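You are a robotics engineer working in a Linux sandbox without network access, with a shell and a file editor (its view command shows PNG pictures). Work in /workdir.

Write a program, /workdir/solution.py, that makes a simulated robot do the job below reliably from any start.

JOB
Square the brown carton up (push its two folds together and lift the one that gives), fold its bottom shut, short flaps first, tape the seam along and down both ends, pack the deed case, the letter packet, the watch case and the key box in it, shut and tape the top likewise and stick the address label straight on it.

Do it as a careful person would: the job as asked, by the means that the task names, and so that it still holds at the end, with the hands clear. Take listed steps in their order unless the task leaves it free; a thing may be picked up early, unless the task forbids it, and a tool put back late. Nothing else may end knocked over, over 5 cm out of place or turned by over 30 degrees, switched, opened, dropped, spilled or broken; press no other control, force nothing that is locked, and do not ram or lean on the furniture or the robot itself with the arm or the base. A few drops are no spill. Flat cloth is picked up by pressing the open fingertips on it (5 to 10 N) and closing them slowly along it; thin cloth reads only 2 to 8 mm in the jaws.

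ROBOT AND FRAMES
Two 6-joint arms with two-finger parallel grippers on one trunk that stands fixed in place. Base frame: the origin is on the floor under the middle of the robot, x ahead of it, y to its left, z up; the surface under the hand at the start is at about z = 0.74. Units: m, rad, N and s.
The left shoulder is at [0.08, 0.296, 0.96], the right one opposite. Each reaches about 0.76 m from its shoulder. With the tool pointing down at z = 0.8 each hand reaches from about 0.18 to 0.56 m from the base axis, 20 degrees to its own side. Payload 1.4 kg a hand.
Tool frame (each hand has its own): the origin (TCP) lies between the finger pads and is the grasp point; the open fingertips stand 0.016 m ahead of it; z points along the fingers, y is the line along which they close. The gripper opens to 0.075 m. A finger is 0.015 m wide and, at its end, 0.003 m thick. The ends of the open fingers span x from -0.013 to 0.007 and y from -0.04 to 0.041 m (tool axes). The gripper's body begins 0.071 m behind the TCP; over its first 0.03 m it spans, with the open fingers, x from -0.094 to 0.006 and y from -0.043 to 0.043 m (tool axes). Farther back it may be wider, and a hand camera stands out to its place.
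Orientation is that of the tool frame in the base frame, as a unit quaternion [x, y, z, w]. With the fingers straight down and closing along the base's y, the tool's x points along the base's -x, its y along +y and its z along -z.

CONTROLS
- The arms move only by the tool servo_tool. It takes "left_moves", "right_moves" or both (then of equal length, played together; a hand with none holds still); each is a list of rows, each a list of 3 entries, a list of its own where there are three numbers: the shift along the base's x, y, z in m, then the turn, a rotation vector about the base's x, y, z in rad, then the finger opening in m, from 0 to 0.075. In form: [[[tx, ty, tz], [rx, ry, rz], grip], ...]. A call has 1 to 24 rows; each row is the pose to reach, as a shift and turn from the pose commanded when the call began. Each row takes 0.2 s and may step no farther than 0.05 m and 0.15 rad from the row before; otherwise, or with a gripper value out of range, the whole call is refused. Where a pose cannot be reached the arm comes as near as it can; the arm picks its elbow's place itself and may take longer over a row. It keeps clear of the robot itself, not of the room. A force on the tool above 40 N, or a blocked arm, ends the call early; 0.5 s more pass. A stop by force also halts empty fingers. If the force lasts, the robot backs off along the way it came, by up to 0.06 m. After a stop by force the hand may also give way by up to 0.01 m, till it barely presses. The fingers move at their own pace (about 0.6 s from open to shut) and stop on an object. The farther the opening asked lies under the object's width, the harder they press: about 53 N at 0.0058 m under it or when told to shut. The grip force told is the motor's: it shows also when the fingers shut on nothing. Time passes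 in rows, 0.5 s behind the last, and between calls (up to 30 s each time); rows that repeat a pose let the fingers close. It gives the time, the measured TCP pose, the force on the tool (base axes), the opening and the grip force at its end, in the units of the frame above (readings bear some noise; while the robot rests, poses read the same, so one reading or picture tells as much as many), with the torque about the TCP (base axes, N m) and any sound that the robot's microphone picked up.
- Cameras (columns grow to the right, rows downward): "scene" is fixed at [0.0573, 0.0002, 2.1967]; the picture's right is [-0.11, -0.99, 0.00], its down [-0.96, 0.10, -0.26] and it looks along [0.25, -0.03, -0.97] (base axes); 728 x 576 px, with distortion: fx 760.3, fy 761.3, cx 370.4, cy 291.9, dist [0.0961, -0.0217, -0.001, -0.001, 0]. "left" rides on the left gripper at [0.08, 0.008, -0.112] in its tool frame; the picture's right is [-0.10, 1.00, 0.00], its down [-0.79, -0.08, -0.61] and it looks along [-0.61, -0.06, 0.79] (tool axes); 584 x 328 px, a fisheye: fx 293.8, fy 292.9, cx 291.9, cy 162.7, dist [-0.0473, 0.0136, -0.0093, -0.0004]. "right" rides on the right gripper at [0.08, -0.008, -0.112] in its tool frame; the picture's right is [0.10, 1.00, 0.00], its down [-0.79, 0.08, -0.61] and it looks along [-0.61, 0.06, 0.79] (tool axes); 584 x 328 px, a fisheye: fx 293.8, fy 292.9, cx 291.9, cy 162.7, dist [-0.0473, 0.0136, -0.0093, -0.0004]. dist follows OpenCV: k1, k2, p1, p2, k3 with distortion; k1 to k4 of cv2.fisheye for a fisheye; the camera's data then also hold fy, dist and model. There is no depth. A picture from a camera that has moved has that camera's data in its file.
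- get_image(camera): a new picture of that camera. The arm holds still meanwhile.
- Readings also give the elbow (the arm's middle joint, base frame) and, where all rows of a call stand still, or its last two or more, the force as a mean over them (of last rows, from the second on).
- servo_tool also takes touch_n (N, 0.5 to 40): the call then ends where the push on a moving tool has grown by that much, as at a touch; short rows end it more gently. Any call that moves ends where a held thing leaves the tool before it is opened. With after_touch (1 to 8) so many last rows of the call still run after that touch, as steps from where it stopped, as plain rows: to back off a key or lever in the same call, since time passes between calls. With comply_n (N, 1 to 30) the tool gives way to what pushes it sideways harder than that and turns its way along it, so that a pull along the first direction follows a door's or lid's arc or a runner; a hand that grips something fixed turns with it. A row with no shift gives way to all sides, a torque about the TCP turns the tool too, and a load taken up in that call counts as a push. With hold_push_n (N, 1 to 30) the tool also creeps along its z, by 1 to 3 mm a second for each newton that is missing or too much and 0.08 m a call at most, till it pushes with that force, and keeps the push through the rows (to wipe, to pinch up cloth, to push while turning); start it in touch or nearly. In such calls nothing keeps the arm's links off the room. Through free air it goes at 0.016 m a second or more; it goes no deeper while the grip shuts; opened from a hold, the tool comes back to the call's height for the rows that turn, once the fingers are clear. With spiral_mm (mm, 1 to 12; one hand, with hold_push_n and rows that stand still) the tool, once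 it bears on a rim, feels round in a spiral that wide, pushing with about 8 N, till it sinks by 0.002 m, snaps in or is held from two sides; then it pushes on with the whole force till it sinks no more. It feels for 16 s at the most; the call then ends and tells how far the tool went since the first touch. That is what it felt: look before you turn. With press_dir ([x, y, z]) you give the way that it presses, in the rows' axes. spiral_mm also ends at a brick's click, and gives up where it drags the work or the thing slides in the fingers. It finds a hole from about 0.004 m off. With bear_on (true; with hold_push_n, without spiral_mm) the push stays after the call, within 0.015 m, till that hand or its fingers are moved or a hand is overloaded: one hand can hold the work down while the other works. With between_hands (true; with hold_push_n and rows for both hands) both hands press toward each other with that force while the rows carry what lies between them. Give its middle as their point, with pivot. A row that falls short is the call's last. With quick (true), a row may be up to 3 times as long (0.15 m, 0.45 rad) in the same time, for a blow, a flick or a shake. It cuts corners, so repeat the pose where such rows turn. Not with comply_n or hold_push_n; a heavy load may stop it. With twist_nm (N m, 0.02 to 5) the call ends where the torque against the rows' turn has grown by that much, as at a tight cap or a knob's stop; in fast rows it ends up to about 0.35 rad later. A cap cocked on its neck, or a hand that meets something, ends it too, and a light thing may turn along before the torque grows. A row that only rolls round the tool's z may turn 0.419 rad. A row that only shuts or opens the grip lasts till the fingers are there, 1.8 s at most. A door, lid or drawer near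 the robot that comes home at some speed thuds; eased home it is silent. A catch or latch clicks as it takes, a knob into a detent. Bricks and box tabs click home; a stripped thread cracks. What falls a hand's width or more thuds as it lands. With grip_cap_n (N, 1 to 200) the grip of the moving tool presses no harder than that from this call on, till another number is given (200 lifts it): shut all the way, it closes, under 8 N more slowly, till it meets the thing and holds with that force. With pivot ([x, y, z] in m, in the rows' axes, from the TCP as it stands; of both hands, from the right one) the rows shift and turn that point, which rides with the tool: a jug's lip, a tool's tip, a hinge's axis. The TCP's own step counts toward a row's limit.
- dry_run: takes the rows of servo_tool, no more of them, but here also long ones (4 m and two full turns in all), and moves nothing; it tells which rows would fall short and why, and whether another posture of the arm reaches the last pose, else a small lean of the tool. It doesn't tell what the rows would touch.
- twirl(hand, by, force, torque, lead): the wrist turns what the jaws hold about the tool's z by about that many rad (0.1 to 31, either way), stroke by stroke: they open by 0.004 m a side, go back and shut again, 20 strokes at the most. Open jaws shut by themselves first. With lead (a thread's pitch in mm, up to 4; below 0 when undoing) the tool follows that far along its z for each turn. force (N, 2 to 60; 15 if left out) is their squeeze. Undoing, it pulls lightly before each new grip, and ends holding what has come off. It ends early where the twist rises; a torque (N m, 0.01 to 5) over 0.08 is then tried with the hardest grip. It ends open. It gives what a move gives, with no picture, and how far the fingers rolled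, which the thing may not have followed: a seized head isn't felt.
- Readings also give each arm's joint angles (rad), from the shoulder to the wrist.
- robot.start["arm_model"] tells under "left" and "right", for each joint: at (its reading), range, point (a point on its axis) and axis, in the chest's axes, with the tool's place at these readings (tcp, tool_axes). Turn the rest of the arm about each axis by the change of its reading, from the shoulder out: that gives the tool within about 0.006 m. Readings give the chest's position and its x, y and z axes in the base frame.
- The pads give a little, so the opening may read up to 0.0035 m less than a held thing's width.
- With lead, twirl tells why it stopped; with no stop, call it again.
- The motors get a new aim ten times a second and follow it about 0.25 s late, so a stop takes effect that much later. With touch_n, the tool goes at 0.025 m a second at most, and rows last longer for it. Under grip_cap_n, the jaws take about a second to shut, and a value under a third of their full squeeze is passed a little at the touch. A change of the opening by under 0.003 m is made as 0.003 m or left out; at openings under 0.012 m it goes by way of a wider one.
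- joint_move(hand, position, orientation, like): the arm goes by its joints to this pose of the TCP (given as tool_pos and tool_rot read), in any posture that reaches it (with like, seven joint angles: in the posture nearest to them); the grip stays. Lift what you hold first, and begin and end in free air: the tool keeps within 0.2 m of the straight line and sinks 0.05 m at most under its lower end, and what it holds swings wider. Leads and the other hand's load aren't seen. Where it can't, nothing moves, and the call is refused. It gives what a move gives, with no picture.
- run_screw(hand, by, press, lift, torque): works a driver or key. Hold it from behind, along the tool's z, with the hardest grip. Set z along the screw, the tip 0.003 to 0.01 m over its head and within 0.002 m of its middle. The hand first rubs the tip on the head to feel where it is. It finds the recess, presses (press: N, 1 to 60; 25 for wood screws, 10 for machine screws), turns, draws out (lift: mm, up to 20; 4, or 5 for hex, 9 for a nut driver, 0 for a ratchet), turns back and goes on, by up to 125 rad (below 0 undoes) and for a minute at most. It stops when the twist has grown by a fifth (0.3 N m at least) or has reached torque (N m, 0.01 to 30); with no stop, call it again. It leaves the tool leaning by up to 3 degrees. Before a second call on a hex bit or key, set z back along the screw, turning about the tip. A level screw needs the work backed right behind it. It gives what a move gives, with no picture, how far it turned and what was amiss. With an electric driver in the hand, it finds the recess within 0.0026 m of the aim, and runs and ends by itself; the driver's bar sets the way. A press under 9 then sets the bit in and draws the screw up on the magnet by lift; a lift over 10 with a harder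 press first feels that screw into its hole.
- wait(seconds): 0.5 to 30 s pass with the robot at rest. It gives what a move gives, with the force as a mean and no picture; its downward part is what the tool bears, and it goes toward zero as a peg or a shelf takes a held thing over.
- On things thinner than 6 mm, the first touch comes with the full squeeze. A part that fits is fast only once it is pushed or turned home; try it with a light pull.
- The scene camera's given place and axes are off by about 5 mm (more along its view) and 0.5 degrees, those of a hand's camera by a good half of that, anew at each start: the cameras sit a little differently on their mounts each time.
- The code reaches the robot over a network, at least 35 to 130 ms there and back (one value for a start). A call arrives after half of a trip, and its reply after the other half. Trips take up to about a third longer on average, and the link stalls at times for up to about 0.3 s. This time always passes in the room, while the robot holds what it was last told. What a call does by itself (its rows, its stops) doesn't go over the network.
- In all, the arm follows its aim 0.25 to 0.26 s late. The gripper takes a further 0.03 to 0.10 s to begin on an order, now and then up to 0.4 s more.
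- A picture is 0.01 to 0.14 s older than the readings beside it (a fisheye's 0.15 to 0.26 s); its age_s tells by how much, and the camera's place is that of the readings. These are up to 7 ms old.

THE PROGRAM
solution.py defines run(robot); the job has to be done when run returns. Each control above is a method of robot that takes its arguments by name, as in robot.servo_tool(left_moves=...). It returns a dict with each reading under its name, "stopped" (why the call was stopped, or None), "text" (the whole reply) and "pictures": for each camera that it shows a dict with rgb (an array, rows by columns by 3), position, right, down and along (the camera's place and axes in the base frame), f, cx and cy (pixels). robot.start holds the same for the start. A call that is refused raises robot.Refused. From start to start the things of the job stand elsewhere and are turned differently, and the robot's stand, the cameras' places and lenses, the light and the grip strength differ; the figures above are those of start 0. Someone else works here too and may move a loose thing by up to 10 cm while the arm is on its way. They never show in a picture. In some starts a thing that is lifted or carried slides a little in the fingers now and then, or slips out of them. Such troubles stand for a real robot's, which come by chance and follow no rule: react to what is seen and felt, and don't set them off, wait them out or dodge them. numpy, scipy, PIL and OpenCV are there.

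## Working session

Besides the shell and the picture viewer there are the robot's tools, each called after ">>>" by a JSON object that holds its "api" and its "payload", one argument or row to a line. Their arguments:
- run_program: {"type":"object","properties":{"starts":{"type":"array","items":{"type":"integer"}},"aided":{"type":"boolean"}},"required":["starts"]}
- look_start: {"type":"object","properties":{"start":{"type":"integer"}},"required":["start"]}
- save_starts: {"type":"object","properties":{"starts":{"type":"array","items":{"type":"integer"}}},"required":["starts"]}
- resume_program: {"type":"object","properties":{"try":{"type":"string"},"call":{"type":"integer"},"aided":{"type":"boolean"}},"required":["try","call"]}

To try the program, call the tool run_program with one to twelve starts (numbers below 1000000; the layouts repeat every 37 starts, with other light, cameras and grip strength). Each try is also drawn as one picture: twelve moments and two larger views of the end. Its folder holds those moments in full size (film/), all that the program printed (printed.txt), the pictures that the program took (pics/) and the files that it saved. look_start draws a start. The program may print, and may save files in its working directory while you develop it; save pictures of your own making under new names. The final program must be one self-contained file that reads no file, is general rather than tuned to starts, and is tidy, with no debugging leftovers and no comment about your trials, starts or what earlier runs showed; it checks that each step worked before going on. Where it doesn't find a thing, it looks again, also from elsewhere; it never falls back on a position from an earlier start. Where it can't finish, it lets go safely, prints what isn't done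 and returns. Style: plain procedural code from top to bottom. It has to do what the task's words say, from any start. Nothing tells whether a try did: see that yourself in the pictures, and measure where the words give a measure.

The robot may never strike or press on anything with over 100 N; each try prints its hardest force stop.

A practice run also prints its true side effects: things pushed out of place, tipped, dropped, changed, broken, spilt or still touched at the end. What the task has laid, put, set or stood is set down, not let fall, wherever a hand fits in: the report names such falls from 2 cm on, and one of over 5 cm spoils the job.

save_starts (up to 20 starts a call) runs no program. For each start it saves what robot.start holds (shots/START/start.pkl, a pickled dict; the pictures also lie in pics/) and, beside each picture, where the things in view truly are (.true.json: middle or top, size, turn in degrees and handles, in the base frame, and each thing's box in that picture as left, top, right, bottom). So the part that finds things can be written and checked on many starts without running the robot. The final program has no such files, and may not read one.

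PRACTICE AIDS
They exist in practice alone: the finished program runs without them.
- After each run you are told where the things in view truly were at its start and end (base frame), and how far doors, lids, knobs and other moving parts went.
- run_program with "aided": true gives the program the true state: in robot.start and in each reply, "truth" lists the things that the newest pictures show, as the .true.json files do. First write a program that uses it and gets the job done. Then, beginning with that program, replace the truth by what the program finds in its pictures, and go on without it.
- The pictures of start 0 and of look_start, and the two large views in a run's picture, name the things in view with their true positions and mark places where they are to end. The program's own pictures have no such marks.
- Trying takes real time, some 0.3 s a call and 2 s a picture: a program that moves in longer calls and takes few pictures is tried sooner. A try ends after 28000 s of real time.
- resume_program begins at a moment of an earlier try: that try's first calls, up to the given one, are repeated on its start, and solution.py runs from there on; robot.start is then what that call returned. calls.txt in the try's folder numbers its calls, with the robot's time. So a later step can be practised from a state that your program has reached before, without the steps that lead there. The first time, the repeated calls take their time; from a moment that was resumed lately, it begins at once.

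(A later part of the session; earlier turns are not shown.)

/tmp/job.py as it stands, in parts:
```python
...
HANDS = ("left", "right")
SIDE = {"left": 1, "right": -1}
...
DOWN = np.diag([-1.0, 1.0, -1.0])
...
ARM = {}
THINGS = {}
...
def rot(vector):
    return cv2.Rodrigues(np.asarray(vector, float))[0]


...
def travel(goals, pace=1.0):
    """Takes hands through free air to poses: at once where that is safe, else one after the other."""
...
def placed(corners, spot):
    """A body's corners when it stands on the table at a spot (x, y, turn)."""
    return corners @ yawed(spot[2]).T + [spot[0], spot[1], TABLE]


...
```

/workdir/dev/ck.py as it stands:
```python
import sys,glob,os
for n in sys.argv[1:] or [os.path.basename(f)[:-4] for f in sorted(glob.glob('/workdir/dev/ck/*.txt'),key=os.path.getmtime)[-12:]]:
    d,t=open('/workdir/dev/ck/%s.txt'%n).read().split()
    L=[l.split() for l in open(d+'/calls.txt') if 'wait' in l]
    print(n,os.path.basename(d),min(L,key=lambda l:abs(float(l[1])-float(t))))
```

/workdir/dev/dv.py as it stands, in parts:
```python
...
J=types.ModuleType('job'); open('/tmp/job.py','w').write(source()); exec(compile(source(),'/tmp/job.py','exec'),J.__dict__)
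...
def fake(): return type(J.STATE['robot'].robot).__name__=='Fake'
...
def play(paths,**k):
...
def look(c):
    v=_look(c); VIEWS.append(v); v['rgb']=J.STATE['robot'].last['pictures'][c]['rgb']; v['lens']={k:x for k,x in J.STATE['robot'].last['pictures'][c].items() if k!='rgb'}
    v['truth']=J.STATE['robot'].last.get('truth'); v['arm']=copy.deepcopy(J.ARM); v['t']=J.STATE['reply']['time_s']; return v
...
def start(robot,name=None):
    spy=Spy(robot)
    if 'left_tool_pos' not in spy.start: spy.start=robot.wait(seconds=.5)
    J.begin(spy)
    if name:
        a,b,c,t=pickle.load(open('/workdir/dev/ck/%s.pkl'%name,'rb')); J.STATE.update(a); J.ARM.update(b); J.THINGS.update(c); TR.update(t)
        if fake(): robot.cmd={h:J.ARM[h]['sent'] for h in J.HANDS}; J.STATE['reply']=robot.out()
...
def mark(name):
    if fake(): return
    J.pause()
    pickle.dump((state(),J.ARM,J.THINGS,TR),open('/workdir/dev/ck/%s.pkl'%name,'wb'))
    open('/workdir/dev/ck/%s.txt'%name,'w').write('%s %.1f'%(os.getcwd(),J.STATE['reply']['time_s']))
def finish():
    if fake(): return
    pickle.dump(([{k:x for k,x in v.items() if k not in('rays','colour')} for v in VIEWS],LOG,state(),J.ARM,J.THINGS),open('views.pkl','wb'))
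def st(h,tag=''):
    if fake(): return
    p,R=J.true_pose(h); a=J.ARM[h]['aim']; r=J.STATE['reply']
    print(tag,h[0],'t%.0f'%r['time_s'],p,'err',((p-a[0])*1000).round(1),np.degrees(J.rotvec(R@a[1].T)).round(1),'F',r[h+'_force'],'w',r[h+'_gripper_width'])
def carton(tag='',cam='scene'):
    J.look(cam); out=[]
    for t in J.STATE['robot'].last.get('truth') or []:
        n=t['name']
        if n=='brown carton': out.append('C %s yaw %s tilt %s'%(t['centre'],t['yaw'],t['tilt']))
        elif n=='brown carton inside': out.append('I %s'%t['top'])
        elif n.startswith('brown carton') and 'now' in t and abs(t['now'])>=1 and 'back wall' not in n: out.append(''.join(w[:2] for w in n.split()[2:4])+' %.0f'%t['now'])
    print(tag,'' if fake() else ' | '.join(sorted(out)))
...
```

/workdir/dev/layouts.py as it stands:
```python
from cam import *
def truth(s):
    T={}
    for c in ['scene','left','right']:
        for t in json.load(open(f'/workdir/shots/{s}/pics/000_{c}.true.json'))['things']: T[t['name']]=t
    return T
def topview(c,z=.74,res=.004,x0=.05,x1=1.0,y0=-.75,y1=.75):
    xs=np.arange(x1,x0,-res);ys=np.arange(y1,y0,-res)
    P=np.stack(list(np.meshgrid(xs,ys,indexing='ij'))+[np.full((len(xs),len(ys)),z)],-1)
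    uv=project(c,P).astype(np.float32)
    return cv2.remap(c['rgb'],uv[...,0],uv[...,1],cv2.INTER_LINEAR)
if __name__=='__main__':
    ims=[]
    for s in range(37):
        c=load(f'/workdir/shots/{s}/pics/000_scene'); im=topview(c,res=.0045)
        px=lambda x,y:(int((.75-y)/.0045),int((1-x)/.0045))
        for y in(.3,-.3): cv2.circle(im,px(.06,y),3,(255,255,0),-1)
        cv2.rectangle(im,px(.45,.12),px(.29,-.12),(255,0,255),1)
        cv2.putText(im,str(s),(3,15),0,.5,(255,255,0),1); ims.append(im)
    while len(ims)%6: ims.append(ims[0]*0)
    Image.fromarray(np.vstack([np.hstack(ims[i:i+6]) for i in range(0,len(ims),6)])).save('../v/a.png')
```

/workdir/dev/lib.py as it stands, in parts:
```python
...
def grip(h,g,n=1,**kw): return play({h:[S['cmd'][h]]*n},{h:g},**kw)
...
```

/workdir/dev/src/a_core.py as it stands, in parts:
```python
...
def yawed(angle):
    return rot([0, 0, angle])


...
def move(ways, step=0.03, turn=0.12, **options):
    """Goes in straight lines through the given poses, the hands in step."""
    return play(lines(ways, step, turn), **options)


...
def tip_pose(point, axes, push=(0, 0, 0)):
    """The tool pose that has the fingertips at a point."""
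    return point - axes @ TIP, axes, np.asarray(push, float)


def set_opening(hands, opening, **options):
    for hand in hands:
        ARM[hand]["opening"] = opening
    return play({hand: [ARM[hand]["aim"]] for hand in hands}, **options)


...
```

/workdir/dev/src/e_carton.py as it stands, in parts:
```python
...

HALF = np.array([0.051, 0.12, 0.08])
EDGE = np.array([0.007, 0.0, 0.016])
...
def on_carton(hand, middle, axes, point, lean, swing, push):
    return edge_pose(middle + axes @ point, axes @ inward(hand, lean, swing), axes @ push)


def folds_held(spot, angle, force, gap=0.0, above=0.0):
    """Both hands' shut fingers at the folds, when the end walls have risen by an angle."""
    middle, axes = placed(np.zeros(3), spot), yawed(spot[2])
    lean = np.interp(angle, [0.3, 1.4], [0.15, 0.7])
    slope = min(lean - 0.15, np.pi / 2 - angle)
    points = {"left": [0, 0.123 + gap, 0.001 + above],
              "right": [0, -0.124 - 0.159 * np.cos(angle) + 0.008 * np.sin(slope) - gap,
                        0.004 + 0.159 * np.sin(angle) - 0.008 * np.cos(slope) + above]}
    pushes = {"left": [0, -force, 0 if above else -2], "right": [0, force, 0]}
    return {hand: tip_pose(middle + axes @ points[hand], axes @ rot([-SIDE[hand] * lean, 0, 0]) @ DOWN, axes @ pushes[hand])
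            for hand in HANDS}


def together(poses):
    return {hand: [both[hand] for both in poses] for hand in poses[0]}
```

>>> {"api": "resume_program", "payload": {
  "try": "021_start4",
  "call": 48,
  "aided": true
}}

```text
start 4: the program ran to its end; ended at 89 s after 15 calls; force stops 1, the hardest at 43 N; side effects: cp carton left is still touched; cp label feed is still touched; picture: runs/022_start4/film.png
truly, at the start (base frame, m): brown carton middle [0.475, 0.04, 0.742], turned -90.0 degrees; deed case middle [0.449, -0.537, 0.758], turned 128.0 degrees; brown carton inside top [0.43, 0.04, 0.823], turned -90.0 degrees; letter packet middle [0.463, 0.424, 0.752], turned -90.0 degrees; watch case middle [0.558, 0.398, 0.756], turned 126.0 degrees; key box middle [0.33, 0.316, 0.753], turned 23.0 degrees; address label middle [0.59, 0.28, 0.815], turned -90.0 degrees; brown carton back bottom flap middle [0.384, -0.12, 0.751], turned to 0.0 degrees (shut 90.0, open 0.0); brown carton front bottom flap middle [0.384, 0.04, 0.742], turned to 0.0 degrees (shut 90.0, open 0.0); brown carton left bottom flap middle [0.388, 0.08, 0.748], turned to 0.0 degrees (shut 90.0, open 0.0); brown carton back wall middle [0.475, -0.12, 0.751], turned to 178.0 degrees (shut 90.0, open 0.0); brown carton left wall middle [0.475, 0.08, 0.748], turned to 2.0 degrees (shut 90.0, open 0.0); brown carton back top flap middle [0.566, -0.12, 0.751], turned to 0.0 degrees (shut 90.0, open 0.0); brown carton front top flap middle [0.566, 0.04, 0.742], turned to 0.0 degrees (shut 90.0, open 0.0); brown carton left top flap middle [0.562, 0.08, 0.748], turned to 0.0 degrees (shut 90.0, open 0.0); red tape gun middle [0.504, -0.348, 0.769], turned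 5.0 degrees
truly, at the end (base frame, m): brown carton middle [0.472, 0.059, 0.742], turned -85.0 degrees; deed case middle [0.449, -0.537, 0.758], turned 128.0 degrees; brown carton inside top [0.428, 0.056, 0.823], turned -85.0 degrees; letter packet middle [0.463, 0.424, 0.752], turned -90.0 degrees; watch case middle [0.558, 0.398, 0.756], turned 126.0 degrees; key box middle [0.33, 0.316, 0.753], turned 23.0 degrees; address label middle [0.591, 0.281, 0.815], turned -90.0 degrees; brown carton left wall middle [0.469, 0.099, 0.748], turned to 2.0 degrees (shut 90.0, open 0.0); brown carton left bottom flap middle [0.382, 0.092, 0.749], turned to -0.7 degrees (shut 90.0, open 0.0); brown carton left top flap middle [0.556, 0.106, 0.748], turned to 0.1 degrees (shut 90.0, open 0.0); brown carton front bottom flap middle [0.381, 0.052, 0.742], turned to 0.8 degrees (shut 90.0, open 0.0); brown carton front top flap middle [0.563, 0.067, 0.742], turned to 0.0 degrees (shut 90.0, open 0.0); brown carton right bottom flap middle [0.401, -0.147, 0.745], turned to 0.0 degrees (shut 90.0, open 0.0); brown carton back wall middle [0.485, -0.1, 0.751], turned to 178.0 degrees (shut 90.0, open 0.0); brown carton back bottom flap middle [0.394, -0.107, 0.751], turned to 0.3 degrees (shut 90.0, open 0.0); label feeder middle [0.617, 0.281, 0.777], turned -90.0 degrees
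truly, parts that move: brown carton back bottom flap turns from 90 (shut) to 0 (open) degrees: 0 at the start, 0 to 0.3 on the way, 0.3 at the end; brown carton front bottom flap turns from 90 (shut) to 0 (open) degrees: 0 at the start, 0 to 0.8 on the way, 0.8 at the end; brown carton left bottom flap turns from 90 (shut) to 0 (open) degrees: 0 at the start, -0.7 to 0 on the way, -0.7 at the end; brown carton back wall turns from 90 (shut) to 0 (open) degrees: 178 at the start, 177.9 to 178 on the way, 178 at the end; brown carton left wall turns from 90 (shut) to 0 (open) degrees: 2 at the start, 2 to 2.1 on the way, 2 at the end; brown carton back top flap turns from 90 (shut) to 0 (open) degrees: 0 at the start, 0 to 0 on the way, 0 at the end; brown carton front top flap turns from 90 (shut) to 0 (open) degrees: 0 at the start, 0 to 0 on the way, 0 at the end; brown carton left top flap turns from 90 (shut) to 0 (open) degrees: 0 at the start, 0 to 0.1 on the way, 0.1 at the end
   WARN {('r', 'gun'): (-0.004, 2, 7)}
 l t79 [0.472 0.168 0.757] err [ 1.8 -1.3  0.5] [-0.4 -0.4 -0.2] F [-0.2, 2.7, 2.4] w 0.0
 r t79 [ 0.474 -0.24   0.758] err [0.1 1.6 1. ] [0.9 0.  0.1] F [1.4, -3.7, 2.6] w 0.0
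3N C [0.475, 0.039, 0.742] yaw -90.0 tilt 0 | I [0.43, 0.039, 0.824] | lewa 2
 l t81 [0.472 0.161 0.758] err [ 2.3 -8.   1.3] [-1.5 -0.6 -0.4] F [0.6, 23.0, 1.9] w 0.0
 r t81 [ 0.474 -0.232  0.759] err [0.5 8.7 1.4] [ 1.8 -0.   0.4] F [1.6, -24.8, 0.8] w 0.0
24N C [0.476, 0.039, 0.742] yaw -90.0 tilt 0 | I [0.432, 0.039, 0.823] | lewa 2
 l t83 [0.473 0.162 0.758] err [ 2.7 -7.2  1.1] [-1.4 -0.7 -0.8] F [0.1, 23.5, 0.0] w 0.0
 r t83 [ 0.474 -0.231  0.783] err [ 0.4  7.  -0.3] [ 1.7 -0.   0.6] F [0.1, -21.9, 0.4] w 0.0
.2 C [0.476, 0.04, 0.749] yaw -90.0 tilt 3 | I [0.432, 0.045, 0.831] | lewa 2
 l t85 [0.473 0.173 0.757] err [2.8 1.5 0.2] [ 1.  -0.8 -0.1] F [2.4, 6.2, 3.9] w 0.0
 r t85 [ 0.473 -0.229  0.825] err [-0.  -6.  -2.5] [-2.3 -0.2  0.5] F [0.2, -7.6, 0.6] w 0.0
.5 C [0.476, 0.044, 0.762] yaw -90.0 tilt 10 | I [0.431, 0.058, 0.842] | lewa 2
   WARN {('l', 'feeder'): (-0.011, 11, 12)}
   STOP t88 stopped in row 12 (left hand): the force on the tool passed its limit at 43 N (the readings are from after the stop); the commanded pose is now the measured one
 l t88 [0.459 0.2   0.755] err [0. 0. 0.] [0. 0. 0.] F [-0.7, 1.8, 7.1] w 0.0
 r t88 [ 0.469 -0.204  0.877] err [0. 0. 0.] [0. 0. 0.] F [-1.3, 0.5, 1.0] w 0.0
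90 C [0.472, 0.062, 0.742] yaw -86.0 tilt 0 | I [0.427, 0.058, 0.823] | lewa 2
```

```bash
cd /workdir; cat > solution.py <<'E'
import sys; sys.path.insert(0,'/workdir/dev')
from dv import *
def F(spot,force,lift,ll,lr,zl=.0005,zr=.001,gap=0,above=0,down=2):
    m,A=J.placed(np.zeros(3),spot),J.yawed(spot[2])
    def P(h,y,z,lean,push):
        s=J.SIDE[h]; R=A@J.rot([-s*lean,0,0])@J.DOWN
        return J.tip_pose(m+A@[0,y+s*(gap+.003*np.cos(lean)),z+above+.003*abs(np.sin(lean))],R,A@push)
    return {'left':P('left',.118,zl,ll,[0,-force,-down*(above==0)]),'right':P('right',-.277+lift**2/.32,zr+lift,lr,[0,force,0])}
def run(robot):
    start(robot,'cal')
    try:
        s0=J.THINGS['carton']['spot']; s1=np.array([.41,.07,0]); T=J.together
        def show(t): st('left');st('right');carton(t)
        for h in J.HANDS: J.ARM[h]['opening']=0
        J.travel(F(s0,0,0,.1,.1,gap=.012,above=.06)); J.move(T([F(s0,0,0,.1,.1,gap=.012,above=.01)]))
        J.move(T([F(s0,0,0,.1,.1,gap=.012),F(s0,6,0,.1,.1,down=0)]),step=.004)
        J.move(T([F(s1,6,0,.1,.1,down=0)]),step=.015); show('slid'); mark('slid')
        for ll,lr,zr,f in((.7,.7,.006,15),(.7,.0,.001,15),(.7,.7,.006,25),(.7,0,.001,25),(.4,0,.001,25),(.7,.7,.004,25)):
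            J.move(T([F(s1,0,0,ll,lr,gap=.006,zr=zr)]))
            J.play(T([F(s1,x,0,ll,lr,zr=zr) for x in np.linspace(2,f,6)]))
            J.play(T([F(s1,f,x,ll,lr,zr=zr) for x in np.linspace(0,.025,5)])); show((ll,lr,zr,f)); J.look('left'); J.look('right')
            if not fake() and TR['brown carton left wall']['now']>4: break
            J.play(T([F(s1,3,x,ll,lr,zr=zr) for x in np.linspace(.025,0,5)]))
        mark('a')
    finally: finish()
E
python dev/fake.py 4
```

```text
slid 
   WARN {('r', 'gun'): (-0.012, 4, 5)}
   WARN {('r', 'gun'): (-0.012, 5, 6)}
   WARN {('r', 'gun'): (-0.012, 0, 5)}
(0.7, 0.7, 0.006, 15) 
   WARN {('r', 'gun'): (-0.012, 4, 5)}
   WARN {('r', 'gun'): (-0.004, 0, 6)}
(0.7, 0.0, 0.001, 15) 
   WARN {('r', 'gun'): (-0.012, 5, 6)}
   WARN {('r', 'gun'): (-0.012, 5, 6)}
   WARN {('r', 'gun'): (-0.012, 0, 5)}
(0.7, 0.7, 0.006, 25) 
   WARN {('r', 'gun'): (-0.012, 4, 5)}
   WARN {('r', 'gun'): (-0.004, 0, 6)}
(0.7, 0, 0.001, 25) 
(0.4, 0, 0.001, 25) 
   WARN {('r', 'gun'): (-0.014, 5, 6)}
   WARN {('r', 'gun'): (-0.014, 5, 6)}
   WARN {('r', 'gun'): (-0.014, 0, 5)}
(0.7, 0.7, 0.004, 25) 
   WARN {('r', 'gun'): (-0.014, 4, 5)}
time 49.800000000000004
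```

>>> {"api": "resume_program", "payload": {
  "try": "021_start4",
  "call": 48,
  "aided": true
}}

```text
start 4: the program ran to its end; ended at 89 s after 13 calls; force stops 0; side effects: cp carton is still touched; cp carton back is still touched; picture: runs/023_start4/film.png
truly, at the start (base frame, m): brown carton middle [0.475, 0.04, 0.742], turned -90.0 degrees; deed case middle [0.449, -0.537, 0.758], turned 128.0 degrees; brown carton inside top [0.43, 0.04, 0.823], turned -90.0 degrees; letter packet middle [0.463, 0.424, 0.752], turned -90.0 degrees; watch case middle [0.558, 0.398, 0.756], turned 126.0 degrees; key box middle [0.33, 0.316, 0.753], turned 23.0 degrees; address label middle [0.59, 0.28, 0.815], turned -90.0 degrees; brown carton back bottom flap middle [0.384, -0.12, 0.751], turned to 0.0 degrees (shut 90.0, open 0.0); brown carton front bottom flap middle [0.384, 0.04, 0.742], turned to 0.0 degrees (shut 90.0, open 0.0); brown carton left bottom flap middle [0.388, 0.08, 0.748], turned to 0.0 degrees (shut 90.0, open 0.0); brown carton back wall middle [0.475, -0.12, 0.751], turned to 178.0 degrees (shut 90.0, open 0.0); brown carton left wall middle [0.475, 0.08, 0.748], turned to 2.0 degrees (shut 90.0, open 0.0); brown carton back top flap middle [0.566, -0.12, 0.751], turned to 0.0 degrees (shut 90.0, open 0.0); brown carton front top flap middle [0.566, 0.04, 0.742], turned to 0.0 degrees (shut 90.0, open 0.0); brown carton left top flap middle [0.562, 0.08, 0.748], turned to 0.0 degrees (shut 90.0, open 0.0); red tape gun middle [0.504, -0.348, 0.769], turned 5.0 degrees
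truly, at the end (base frame, m): brown carton middle [0.412, 0.066, 0.742], turned -91.0 degrees; deed case middle [0.449, -0.537, 0.758], turned 128.0 degrees; brown carton inside top [0.368, 0.067, 0.824], turned -91.0 degrees; letter packet middle [0.463, 0.424, 0.752], turned -90.0 degrees; watch case middle [0.558, 0.398, 0.756], turned 126.0 degrees; key box middle [0.33, 0.316, 0.753], turned 23.0 degrees; address label middle [0.59, 0.28, 0.815], turned -90.0 degrees; brown carton left wall middle [0.413, 0.108, 0.761], turned to 11.1 degrees (shut 90.0, open 0.0); brown carton right wall middle [0.41, -0.133, 0.757], turned to 11.1 degrees (shut 90.0, open 0.0); brown carton left bottom flap middle [0.325, 0.109, 0.761], turned to 0.0 degrees (shut 90.0, open 0.0); brown carton right bottom flap middle [0.322, -0.131, 0.757], turned to -0.0 degrees (shut 90.0, open 0.0); brown carton left top flap middle [0.5, 0.107, 0.761], turned to 0.0 degrees (shut 90.0, open 0.0); brown carton right top flap middle [0.497, -0.133, 0.757], turned to -0.0 degrees (shut 90.0, open 0.0); brown carton back wall middle [0.41, -0.091, 0.776], turned to 168.9 degrees (shut 90.0, open 0.0); brown carton back bottom flap middle [0.319, -0.089, 0.776], turned to 0.0 degrees (shut 90.0, open 0.0); brown carton front bottom flap middle [0.321, 0.068, 0.742], turned to 0.0 degrees (shut 90.0, open 0.0)
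truly, parts that move: brown carton back bottom flap turns from 90 (shut) to 0 (open) degrees: 0 at the start, 0 to 0 on the way, 0 at the end; brown carton front bottom flap turns from 90 (shut) to 0 (open) degrees: 0 at the start, 0 to 0 on the way, 0 at the end; brown carton left bottom flap turns from 90 (shut) to 0 (open) degrees: 0 at the start, 0 to 0 on the way, 0 at the end; brown carton back wall turns from 90 (shut) to 0 (open) degrees: 178 at the start, 168.9 to 178 on the way, 168.9 at the end; brown carton left wall turns from 90 (shut) to 0 (open) degrees: 2 at the start, 2 to 11.1 on the way, 11.1 at the end; brown carton back top flap turns from 90 (shut) to 0 (open) degrees: 0 at the start, 0 to 0 on the way, 0 at the end; brown carton front top flap turns from 90 (shut) to 0 (open) degrees: 0 at the start, 0 to 0 on the way, 0 at the end; brown carton left top flap turns from 90 (shut) to 0 (open) degrees: 0 at the start, 0 to 0 on the way, 0 at the end
 l t81 [0.41  0.192 0.756] err [ 3.3 -0.3 -0.4] [ 0.1 -0.4 -0.1] F [1.3, 5.8, 0.2] w 0.0
 r t81 [ 0.411 -0.213  0.758] err [ 3.6 -1.5  0.4] [-0.  -0.9  0.3] F [1.8, -6.9, 0.5] w 0.0
slid I [0.37, 0.065, 0.824] | lewa 2 | riwa 2
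   WARN {('r', 'gun'): (-0.012, 4, 5)}
   WARN {('r', 'gun'): (-0.012, 5, 6)}
   WARN {('r', 'gun'): (-0.012, 0, 5)}
 l t87 [0.407 0.2   0.753] err [-0.3 -0.3 -1.3] [ 0.1 -0.2 -0.3] F [0.9, 13.8, 0.1] w 0.0
 r t87 [ 0.406 -0.214  0.787] err [-1.1  3.7  1.5] [0.9 0.4 0.1] F [-0.5, -12.9, 0.6] w 0.0
(0.7, 0.7, 0.006, 15) I [0.368, 0.067, 0.824] | lewa 11 | riwa 11
```

```bash
cd /workdir; python - <<'E'
p='dev/src/e_carton.py'; s=open(p).read()
a=s.index('def folds_held'); b=s.index('def together')
s=s[:a]+'''def folds_held(spot, force, angle=0.035, lean=0.7, gap=0.0, above=0.0):
    """Both hands' shut fingers at the folds, when the end walls have risen by an angle."""
    middle, axes = placed(np.zeros(3), spot), yawed(spot[2])
    under = np.interp(angle, [0.25, 0.7], [0, 0.014])
    slope = min(0.45, np.pi / 2 - angle)
    points = {"left": [0, 0.12 + 0.003 * np.sin(angle) + gap, 0.0025 + above],
              "right": [0, -0.12 - 0.159 * np.cos(angle) - 0.005 * np.sin(angle) + under * np.sin(slope) - gap,
                        0.0025 + 0.159 * np.sin(angle) - under * np.cos(slope) + above]}
    pushes = {"left": [0, -force, 0 if above else -1.5], "right": [0, force, 0]}
    return {hand: tip_pose(middle + axes @ points[hand], axes @ rot([-SIDE[hand] * lean, 0, 0]) @ DOWN, axes @ pushes[hand])
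            for hand in HANDS}


def clamped(middle, axes, grip, force, gap=0.0):
    """Both hands' open fingers on the end walls; grip is (x, z, swing) in the carton's axes."""
    return {hand: on_carton(hand, middle, axes, [grip[0], s * (HALF[1] + gap), grip[1]], 1.0, grip[2], [0, -s * force, 0])
            for hand, s in SIDE.items()}


'''+s[b:]
s=s.replace('[0.051, 0.12, 0.08]','[0.051, 0.123, 0.083]')
open(p,'w').write(s)
E
cat > solution.py <<'E'
import sys; sys.path.insert(0,'/workdir/dev')
from dv import *
def run(robot):
    start(robot,'a')
    try:
        s1=np.array([.41,.07,0]); T=J.together; F=lambda *a,**k:J.folds_held(s1,*a,**k)
        def show(t): st('left');st('right');carton(t)
        J.play(T([F(np.interp(a,[.2,.6,1.57],[12,4,1.5]),a) for a in np.linspace(.2,np.pi/2,16)])); show('90')
        for n,t in TR.items():
            if 'wall' in n: print(n,t['centre'],t.get('size'))
        mid=J.placed(np.array([0,0,.083]),s1); A=J.yawed(s1[2]); g=(0,.025,-1.13)
        C=lambda f,gap=0,g=g:J.clamped(mid,A,g,f,gap)
        J.move({'right':[C(1.5,0,(0,.055,-1.13))['right']]},step=.015,turn=.08)
        J.ARM['right']['opening']=.06; J.move({'right':[C(1.5)['right']]},step=.008); show('right')
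        J.ARM['left']['opening']=.06
        J.move({'left':[F(0,1.57,gap=.02,above=.05)['left'],C(0,.02)['left']]}); show('left')
        J.move(T([C(1.5),C(4),C(8)]),step=.006); show('clamp'); J.look('left'); J.look('right')
        mark('clamp')
        P=[]
        for f in np.linspace(0,np.pi/2,16):
            P.append(J.clamped(np.array([.41,.07-.05*f/1.57,.74+.131*np.sin(f)+.083*np.cos(f)+.012]),J.rot([0,f,0]),g,8))
        J.move(T(P)); show('turned')
        mid=np.array([.41,.02,.871]); A=J.rot([0,np.pi/2,0])
        J.move(T([J.clamped(mid,A,g,8)]),step=.004); show('down'); mark('stood')
        J.move(T([J.clamped(mid,A,g,1),J.clamped(mid,A,g,0,.004)]),step=.002); show('loose')
        J.move(T([J.clamped(mid,A,g,0,.04)]),step=.005); show('free'); J.look('left'); J.look('right')
        mark('free')
    finally: finish()
E
python dev/fake.py 4; python dev/ck.py a
```

```text
90 
brown carton left wall [0.475, 0.08, 0.748] None
brown carton back wall [0.475, -0.12, 0.751] None
brown carton right wall [0.41, -0.133, 0.757] None
right 
left 
clamp 
turned 
down 
loose 
free 
time 21.799999999999997
a 023_start4 ['61', '88.7', 's', 'wait']
```

>>> {"api": "resume_program", "payload": {
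  "try": "023_start4",
  "call": 61,
  "aided": true
}}

```text
start 4: the program ran to its end; ended at 115 s after 24 calls; force stops 0; side effects: none; picture: runs/024_start4/film.png
truly, at the start (base frame, m): brown carton middle [0.475, 0.04, 0.742], turned -90.0 degrees; deed case middle [0.449, -0.537, 0.758], turned 128.0 degrees; brown carton inside top [0.43, 0.04, 0.823], turned -90.0 degrees; letter packet middle [0.463, 0.424, 0.752], turned -90.0 degrees; watch case middle [0.558, 0.398, 0.756], turned 126.0 degrees; key box middle [0.33, 0.316, 0.753], turned 23.0 degrees; address label middle [0.59, 0.28, 0.815], turned -90.0 degrees; brown carton back bottom flap middle [0.384, -0.12, 0.751], turned to 0.0 degrees (shut 90.0, open 0.0); brown carton front bottom flap middle [0.384, 0.04, 0.742], turned to 0.0 degrees (shut 90.0, open 0.0); brown carton left bottom flap middle [0.388, 0.08, 0.748], turned to 0.0 degrees (shut 90.0, open 0.0); brown carton back wall middle [0.475, -0.12, 0.751], turned to 178.0 degrees (shut 90.0, open 0.0); brown carton left wall middle [0.475, 0.08, 0.748], turned to 2.0 degrees (shut 90.0, open 0.0); brown carton back top flap middle [0.566, -0.12, 0.751], turned to 0.0 degrees (shut 90.0, open 0.0); brown carton front top flap middle [0.566, 0.04, 0.742], turned to 0.0 degrees (shut 90.0, open 0.0); brown carton left top flap middle [0.562, 0.08, 0.748], turned to 0.0 degrees (shut 90.0, open 0.0); red tape gun middle [0.504, -0.348, 0.769], turned 5.0 degrees
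truly, at the end (base frame, m): brown carton middle [0.545, 0.063, 0.871], turned -64.0 degrees; deed case middle [0.449, -0.537, 0.758], turned 128.0 degrees; brown carton inside top [0.618, 0.099, 0.916], turned -64.0 degrees; letter packet middle [0.463, 0.424, 0.752], turned -90.0 degrees; watch case middle [0.558, 0.398, 0.756], turned 126.0 degrees; key box middle [0.33, 0.316, 0.753], turned 23.0 degrees; address label middle [0.59, 0.28, 0.815], turned -90.0 degrees; brown carton left wall middle [0.573, 0.183, 0.871], turned to 70.9 degrees (shut 90.0, open 0.0); brown carton left bottom flap middle [0.573, 0.183, 0.959], turned to -0.0 degrees (shut 90.0, open 0.0); brown carton left top flap middle [0.573, 0.183, 0.784], turned to 0.0 degrees (shut 90.0, open 0.0); brown carton front bottom flap middle [0.545, 0.063, 0.963], turned to 0.1 degrees (shut 90.0, open 0.0); brown carton front top flap middle [0.545, 0.063, 0.78], turned to 0.2 degrees (shut 90.0, open 0.0); label feeder middle [0.616, 0.28, 0.777], turned -90.0 degrees; red tape gun middle [0.504, -0.348, 0.769], turned 5.0 degrees; brown carton right wall middle [0.679, -0.036, 0.871], turned to 70.9 degrees (shut 90.0, open 0.0); brown carton right bottom flap middle [0.678, -0.036, 0.959], turned to 0.0 degrees (shut 90.0, open 0.0)
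truly, parts that move: brown carton back bottom flap turns from 90 (shut) to 0 (open) degrees: 0 at the start, 0 to 0 on the way, 0 at the end; brown carton front bottom flap turns from 90 (shut) to 0 (open) degrees: 0 at the start, 0 to 0.1 on the way, 0.1 at the end; brown carton left bottom flap turns from 90 (shut) to 0 (open) degrees: 0 at the start, 0 to 0 on the way, -0 at the end; brown carton back wall turns from 90 (shut) to 0 (open) degrees: 178 at the start, 80.2 to 178 on the way, 109.1 at the end; brown carton left wall turns from 90 (shut) to 0 (open) degrees: 2 at the start, 2 to 99.8 on the way, 70.9 at the end; brown carton back top flap turns from 90 (shut) to 0 (open) degrees: 0 at the start, 0 to 0 on the way, 0 at the end; brown carton front top flap turns from 90 (shut) to 0 (open) degrees: 0 at the start, 0 to 0.2 on the way, 0.2 at the end; brown carton left top flap turns from 90 (shut) to 0 (open) degrees: 0 at the start, 0 to 0 on the way, 0 at the end
 l t92 [0.409 0.208 0.753] err [ 1.5  4.7 -2.1] [ 1.4 -0.3 -0. ] F [0.9, 2.8, 1.6] w 0.0
 r t92 [ 0.409 -0.058  0.913] err [ 1.7  7.  13.3] [4.  0.  0.2] F [-1.1, -2.2, 6.1] w 0.0
90 lewa 91 | riwa 91
brown carton left wall [0.415, 0.193, 0.827] None
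brown carton back wall [0.413, 0.071, 0.907] None
brown carton right wall [0.411, -0.051, 0.824] None
 l t98 [0.408 0.208 0.752] err [ 0.7  4.7 -2.4] [ 1.4 -0.2 -0. ] F [1.0, 3.0, 1.5] w 0.0
 r t98 [ 0.407 -0.07   0.852] err [-0.6  0.   2.7] [ 0.4 -0.6  0.3] F [-0.7, -1.4, 1.7] w 0.0601
right lewa 88 | riwa 88
 l t100 [0.408 0.231 0.848] err [ 0.3  0.7 -1.4] [0.4 0.2 0.4] F [-0.1, 1.0, 0.2] w 0.0597
 r t100 [ 0.407 -0.07   0.852] err [-0.6 -0.   2.4] [ 0.4 -0.4  0.3] F [-0.3, -1.2, 0.9] w 0.0597
left C [0.427, 0.105, 0.818] yaw -97.0 tilt 32 | lewa 97 | riwa 97
 l t102 [0.402 0.206 0.85 ] err [-5.1 -4.1  1.2] [-1.1  0.7 -1.6] F [0.0, 1.8, 0.3] w 0.0597
 r t102 [ 0.402 -0.066  0.852] err [-5.1  4.5  2.4] [0.7 0.1 2.1] F [-0.2, -1.2, -0.7] w 0.0597
clamp C [0.424, 0.11, 0.828] yaw -100.0 tilt 37 | lewa 100 | riwa 100
 l t108 [0.438 0.155 0.894] err [ 1.7 -5.3  8.5] [-2.1 -0.3  0.8] F [0.7, 1.4, 0.7] w 0.0597
 r t108 [ 0.437 -0.114  0.893] err [0.9 6.1 7.5] [ 1.8 -0.2 -0.2] F [-0.6, 0.8, 0.4] w 0.0601
turned C [0.545, 0.063, 0.871] yaw -64.0 tilt 90 | I [0.618, 0.099, 0.916] | lewa 71 | riwa 71
 l t109 [0.438 0.155 0.881] err [ 1.5 -5.2  7.4] [-2.   0.   0.7] F [-0.8, 0.0, 0.2] w 0.0601
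 r t109 [ 0.436 -0.114  0.881] err [-0.2  6.1  7.3] [ 1.9 -0.2 -0.1] F [-1.4, 0.2, 0.2] w 0.0601
down C [0.545, 0.063, 0.871] yaw -64.0 tilt 90 | I [0.618, 0.099, 0.916] | lewa 71 | riwa 71
 l t112 [0.437 0.164 0.874] err [ 0.8 -0.3  0.9] [-0.5  0.3  0.4] F [-0.4, -0.7, 0.9] w 0.0601
 r t112 [ 0.436 -0.124  0.875] err [0.3 0.6 1.1] [ 0.5 -0.2 -0.3] F [-1.6, 0.9, 0.2] w 0.0601
loose C [0.545, 0.063, 0.871] yaw -64.0 tilt 90 | I [0.618, 0.099, 0.916] | lewa 71 | riwa 71
 l t114 [0.437 0.201 0.875] err [0.8 0.9 1.2] [ 0.  -0.2  0.2] F [-0.7, 0.0, 0.4] w 0.0601
 r t114 [ 0.437 -0.159  0.874] err [0.5 0.9 0.7] [ 0.2  0.  -0.4] F [-0.3, 0.7, -0.3] w 0.0601
free C [0.545, 0.063, 0.871] yaw -64.0 tilt 90 | I [0.618, 0.099, 0.916] | lewa 71 | riwa 71
```

```bash
cd /workdir; python dev/sheet.py last scene 4 1.0 200,150,520,420; cp v/a.png v/b.png;  python dev/sheet.py last left,right 2 .8
```

```text
/workdir/runs/024_start4 8 (1280, 540)
/workdir/runs/024_start4 4 (934, 524)
```

View /workdir/v/b.png

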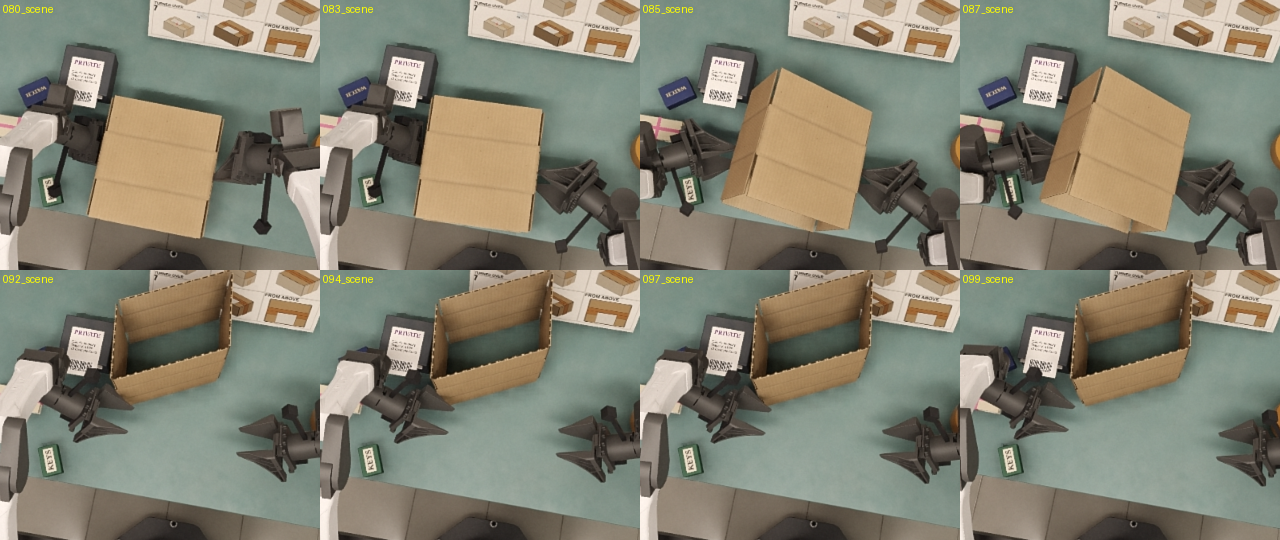

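```bash
cd /workdir; python - <<'E'
s=open('solution.py').read()
s=s.replace("""        J.ARM['left']['opening']=.06
        J.move({'left':[F(0,1.57,gap=.02,above=.05)['left'],C(0,.02)['left']]}); show('left')""","""        J.move({'left':[F(0,1.57,gap=.012,above=.003)['left'],F(0,1.57,gap=.02,above=.05)['left'],C(0,.02)['left']]}); J.set_opening(['left'],.06); show('left')""")
s=s.replace("""        for n,t in TR.items():
            if 'wall' in n: print(n,t['centre'],t.get('size'))
""","")
open('solution.py','w').write(s)
E
```

```text
(no output)
```

>>> {"api": "resume_program", "payload": {
  "try": "023_start4",
  "call": 61,
  "aided": true
}}

```text
start 4: the program ran to its end; ended at 117 s after 25 calls; force stops 0; side effects: none; picture: runs/025_start4/film.png
truly, at the start (base frame, m): brown carton middle [0.475, 0.04, 0.742], turned -90.0 degrees; deed case middle [0.449, -0.537, 0.758], turned 128.0 degrees; brown carton inside top [0.43, 0.04, 0.823], turned -90.0 degrees; letter packet middle [0.463, 0.424, 0.752], turned -90.0 degrees; watch case middle [0.558, 0.398, 0.756], turned 126.0 degrees; key box middle [0.33, 0.316, 0.753], turned 23.0 degrees; address label middle [0.59, 0.28, 0.815], turned -90.0 degrees; brown carton back bottom flap middle [0.384, -0.12, 0.751], turned to 0.0 degrees (shut 90.0, open 0.0); brown carton front bottom flap middle [0.384, 0.04, 0.742], turned to 0.0 degrees (shut 90.0, open 0.0); brown carton left bottom flap middle [0.388, 0.08, 0.748], turned to 0.0 degrees (shut 90.0, open 0.0); brown carton back wall middle [0.475, -0.12, 0.751], turned to 178.0 degrees (shut 90.0, open 0.0); brown carton left wall middle [0.475, 0.08, 0.748], turned to 2.0 degrees (shut 90.0, open 0.0);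 brown carton back top flap middle [0.566, -0.12, 0.751], turned to 0.0 degrees (shut 90.0, open 0.0); brown carton front top flap middle [0.566, 0.04, 0.742], turned to 0.0 degrees (shut 90.0, open 0.0); brown carton left top flap middle [0.562, 0.08, 0.748], turned to 0.0 degrees (shut 90.0, open 0.0); red tape gun middle [0.504, -0.348, 0.769], turned 5.0 degrees
truly, at the end (base frame, m): brown carton middle [0.628, 0.092, 0.833], turned -98.0 degrees; deed case middle [0.449, -0.537, 0.758], turned 128.0 degrees; letter packet middle [0.463, 0.424, 0.752], turned -90.0 degrees; watch case middle [0.558, 0.398, 0.756], turned 126.0 degrees; key box middle [0.33, 0.316, 0.753], turned 23.0 degrees; address label middle [0.59, 0.28, 0.815], turned -90.0 degrees; brown carton front top flap middle [0.537, 0.106, 0.833], turned to 0.6 degrees (shut 90.0, open 0.0); brown carton right top flap middle [0.514, -0.081, 0.789], turned to -0.0 degrees (shut 90.0, open 0.0); brown carton left top flap middle [0.549, 0.158, 0.786], turned to -0.0 degrees (shut 90.0, open 0.0); brown carton right wall middle [0.6, -0.094, 0.789], turned to 33.1 degrees (shut 90.0, open 0.0); brown carton back top flap middle [0.518, -0.027, 0.743], turned to 1.2 degrees (shut 90.0, open 0.0); brown carton left wall middle [0.636, 0.146, 0.786], turned to 33.1 degrees (shut 90.0, open 0.0); label feeder middle [0.616, 0.28, 0.777], turned -90.0 degrees; red tape gun middle [0.504, -0.348, 0.769], turned 5.0 degrees; brown carton back wall middle [0.608, -0.04, 0.742], turned to 146.9 degrees (shut 90.0, open 0.0); brown carton right bottom flap middle [0.687, -0.107, 0.789], turned to -0.2 degrees (shut 90.0, open 0.0)
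truly, parts that move: brown carton back bottom flap turns from 90 (shut) to 0 (open) degrees: 0 at the start, 0 to 0 on the way, 0 at the end; brown carton front bottom flap turns from 90 (shut) to 0 (open) degrees: 0 at the start, 0 to 0.2 on the way, 0.2 at the end; brown carton left bottom flap turns from 90 (shut) to 0 (open) degrees: 0 at the start, 0 to 0 on the way, 0 at the end; brown carton back wall turns from 90 (shut) to 0 (open) degrees: 178 at the start, 88.8 to 178 on the way, 146.9 at the end; brown carton left wall turns from 90 (shut) to 0 (open) degrees: 2 at the start, 2 to 91.2 on the way, 33.1 at the end; brown carton back top flap turns from 90 (shut) to 0 (open) degrees: 0 at the start, 0 to 1.2 on the way, 1.2 at the end; brown carton front top flap turns from 90 (shut) to 0 (open) degrees: 0 at the start, 0 to 0.7 on the way, 0.6 at the end; brown carton left top flap turns from 90 (shut) to 0 (open) degrees: 0 at the start, 0 to 0 on the way, -0 at the end
 l t92 [0.409 0.208 0.753] err [ 1.5  4.7 -2.1] [ 1.3 -0.4 -0.1] F [-0.1, 1.3, 0.7] w 0.0
 r t92 [ 0.409 -0.058  0.912] err [ 1.9  7.2 12.5] [3.9 0.3 0.2] F [-0.9, -2.2, 6.6] w 0.0
90 C [0.413, 0.07, 0.743] yaw -91.0 tilt 1 | I [0.368, 0.07, 0.825] | lewa 91 | riwa 91
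 l t97 [0.409 0.208 0.753] err [ 1.5  4.6 -2. ] [ 1.3 -0.3 -0. ] F [0.1, 1.9, -0.4] w 0.0
 r t97 [ 0.407 -0.07   0.852] err [-0.4  0.   3.3] [ 0.4 -0.7  0.3] F [-0.9, -2.6, 2.7] w 0.0597
right C [0.42, 0.07, 0.743] yaw -88.0 tilt 1 | I [0.376, 0.067, 0.825] | lewa 89 | riwa 89
 l t102 [0.407 0.23  0.849] err [-0.1  0.2 -0.5] [0.2 0.  0.3] F [-0.1, -0.3, -0.6] w 0.0601
 r t102 [ 0.408 -0.07   0.852] err [0.2 0.  2.7] [ 0.4 -0.6  0.2] F [-0.7, -0.9, 0.2] w 0.0597
left C [0.432, 0.149, 0.849] yaw -103.0 tilt 38 | I [0.431, 0.115, 0.935] | lewa 64 | riwa 64
 l t104 [0.402 0.205 0.851] err [-5.5 -4.9  2.2] [-1.3  0.7 -2. ] F [0.2, -0.5, 0.0] w 0.0601
 r t104 [ 0.401 -0.066  0.852] err [-6.2  4.5  2.4] [ 0.6 -0.1  2. ] F [-0.4, -1.2, -1.2] w 0.0597
clamp C [0.435, 0.146, 0.856] yaw -104.0 tilt 41 | I [0.439, 0.111, 0.942] | lewa 61 | riwa 61
 l t109 [0.438 0.155 0.892] err [ 1.6 -5.2  6.5] [-2.  -0.2  0.7] F [-0.7, 0.7, -0.3] w 0.0604
 r t109 [ 0.435 -0.114  0.892] err [-0.9  6.   6.1] [ 1.8 -0.  -0.3] F [-0.7, -0.3, 0.2] w 0.0601
turned C [0.628, 0.092, 0.833] yaw -98.0 tilt 180 | bato 1 | lewa 33 | riwa 33
 l t110 [0.437 0.155 0.88 ] err [ 0.8 -5.2  6.7] [-2.   0.2  0.7] F [-0.7, 0.1, 0.1] w 0.0604
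 r t110 [ 0.436 -0.115  0.88 ] err [-0.1  5.3  6.1] [ 1.8  0.  -0.4] F [0.1, -0.5, 0.6] w 0.0601
down C [0.628, 0.092, 0.833] yaw -98.0 tilt 180 | bato 1 | lewa 33 | riwa 33
 l t113 [0.436 0.164 0.873] err [-0.  -0.1 -0.1] [-0.2 -0.1  0.4] F [0.9, -0.8, -1.4] w 0.0604
 r t113 [ 0.437 -0.124  0.876] err [0.6 0.5 2. ] [ 0.3  0.  -0.1] F [-0.5, 0.0, -0.5] w 0.0601
loose C [0.628, 0.092, 0.833] yaw -98.0 tilt 180 | bato 1 | lewa 33 | riwa 33
 l t115 [0.437 0.2   0.874] err [ 1.1 -0.1  0.6] [-0.3  0.   0.2] F [-1.5, -1.9, -0.8] w 0.0604
 r t115 [ 0.436 -0.16   0.875] err [-0.3  0.   1.1] [ 0.1  0.1 -0.3] F [-1.1, 0.4, 0.6] w 0.0601
free C [0.628, 0.092, 0.833] yaw -98.0 tilt 180 | bato 1 | lewa 33 | riwa 33
```

```bash
cd /workdir; ls runs/025*/film; cp /dev/null /tmp/x; python dev/sheet.py last left,right 2 .8 - 0:2; cp v/a.png v/b.png; python dev/sheet.py last scene 4 1.3 190,170,430,400 0:4
```

```text
00_88s.png
01_93s.png
02_97s.png
03_97s.png
04_102s.png
05_104s.png
06_109s.png
07_111s.png
08_113s.png
09_113s.png
10_115s.png
11_117s.png
/workdir/runs/025_start4 2 (934, 262)
/workdir/runs/025_start4 4 (1248, 299)
```

View /workdir/v/a.png

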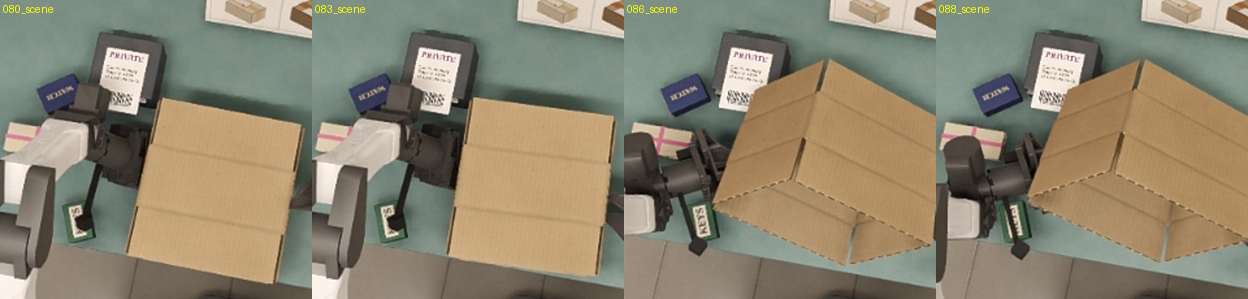

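View /workdir/v/b.png

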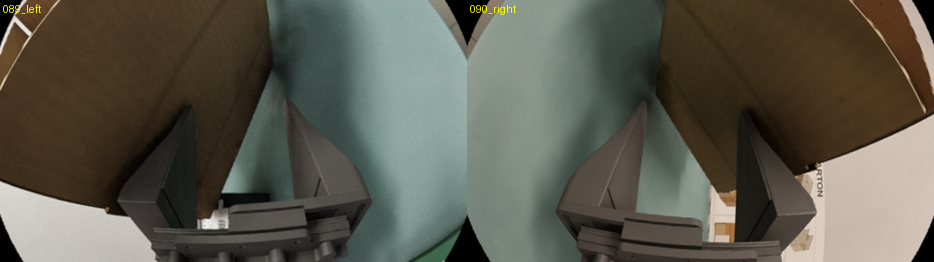

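```bash
cd /workdir; python - <<'E'
p='dev/src/e_carton.py'; s=open(p).read()
a=s.index('def folds_held'); b=s.index('def clamped')
s=s[:a]+'''def folds_held(spot, force, angle=0.035, lean=0.7, gap=0.0, above=0.0):
    """Both hands' shut fingers in the folds, when the end walls have risen by an angle."""
    middle, axes = placed(np.zeros(3), spot), yawed(spot[2])
    wall = np.array([0, -np.cos(angle), np.sin(angle)])
    points = {"left": [0, 0.12 + gap, 0.0025 + above], "right": 0.161 * wall + [0, -0.118 - gap, 0.0025 + above]}
    pushes = {"left": [0, -force * np.cos(angle) - np.sin(angle), 0 if above else -1.5],
              "right": -force * wall + Y * np.sin(angle)}
    return {hand: tip_pose(middle + axes @ points[hand], axes @ rot([-SIDE[hand] * lean, 0, 0]) @ DOWN, axes @ pushes[hand])
            for hand in HANDS}


'''+s[b:]
open(p,'w').write(s)
s=open('solution.py').read()
a=s.index("        J.play(T([F(np.interp"); b=s.index("        J.move(T([C(1.5),C(4)")
s=s[:a]+'''        J.play(T([F(np.interp(a,[.2,.6,1.57],[12,6,6]),a) for a in np.linspace(.2,np.pi/2,16)])); show('90')
        mid=J.placed(np.array([0,0,.083]),s1); A=J.yawed(s1[2]); g=(0,.025,-1.13)
        C=lambda f,gap=0,g=g:J.clamped(mid,A,g,f,gap)
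        J.move({'left':[F(0,1.57,gap=.02,above=.002)['left'],F(0,1.57,gap=.025,above=.05)['left'],C(0,.02)['left']]}); J.set_opening(['left'],.06)
        J.move({'left':[C(0,.001)['left']]},step=.01); show('left'); mark('left')
        J.move({'right':[C(1.5,0,(0,.055,-1.13))['right']]},step=.015,turn=.08); show('right0')
        J.ARM['right']['opening']=.06; J.move({'right':[C(1.5)['right']]},step=.008); show('right')
'''+s[b:]
open('solution.py','w').write(s)
E
python dev/fake.py 4 | grep -i warn
```

```text
(no output)
```

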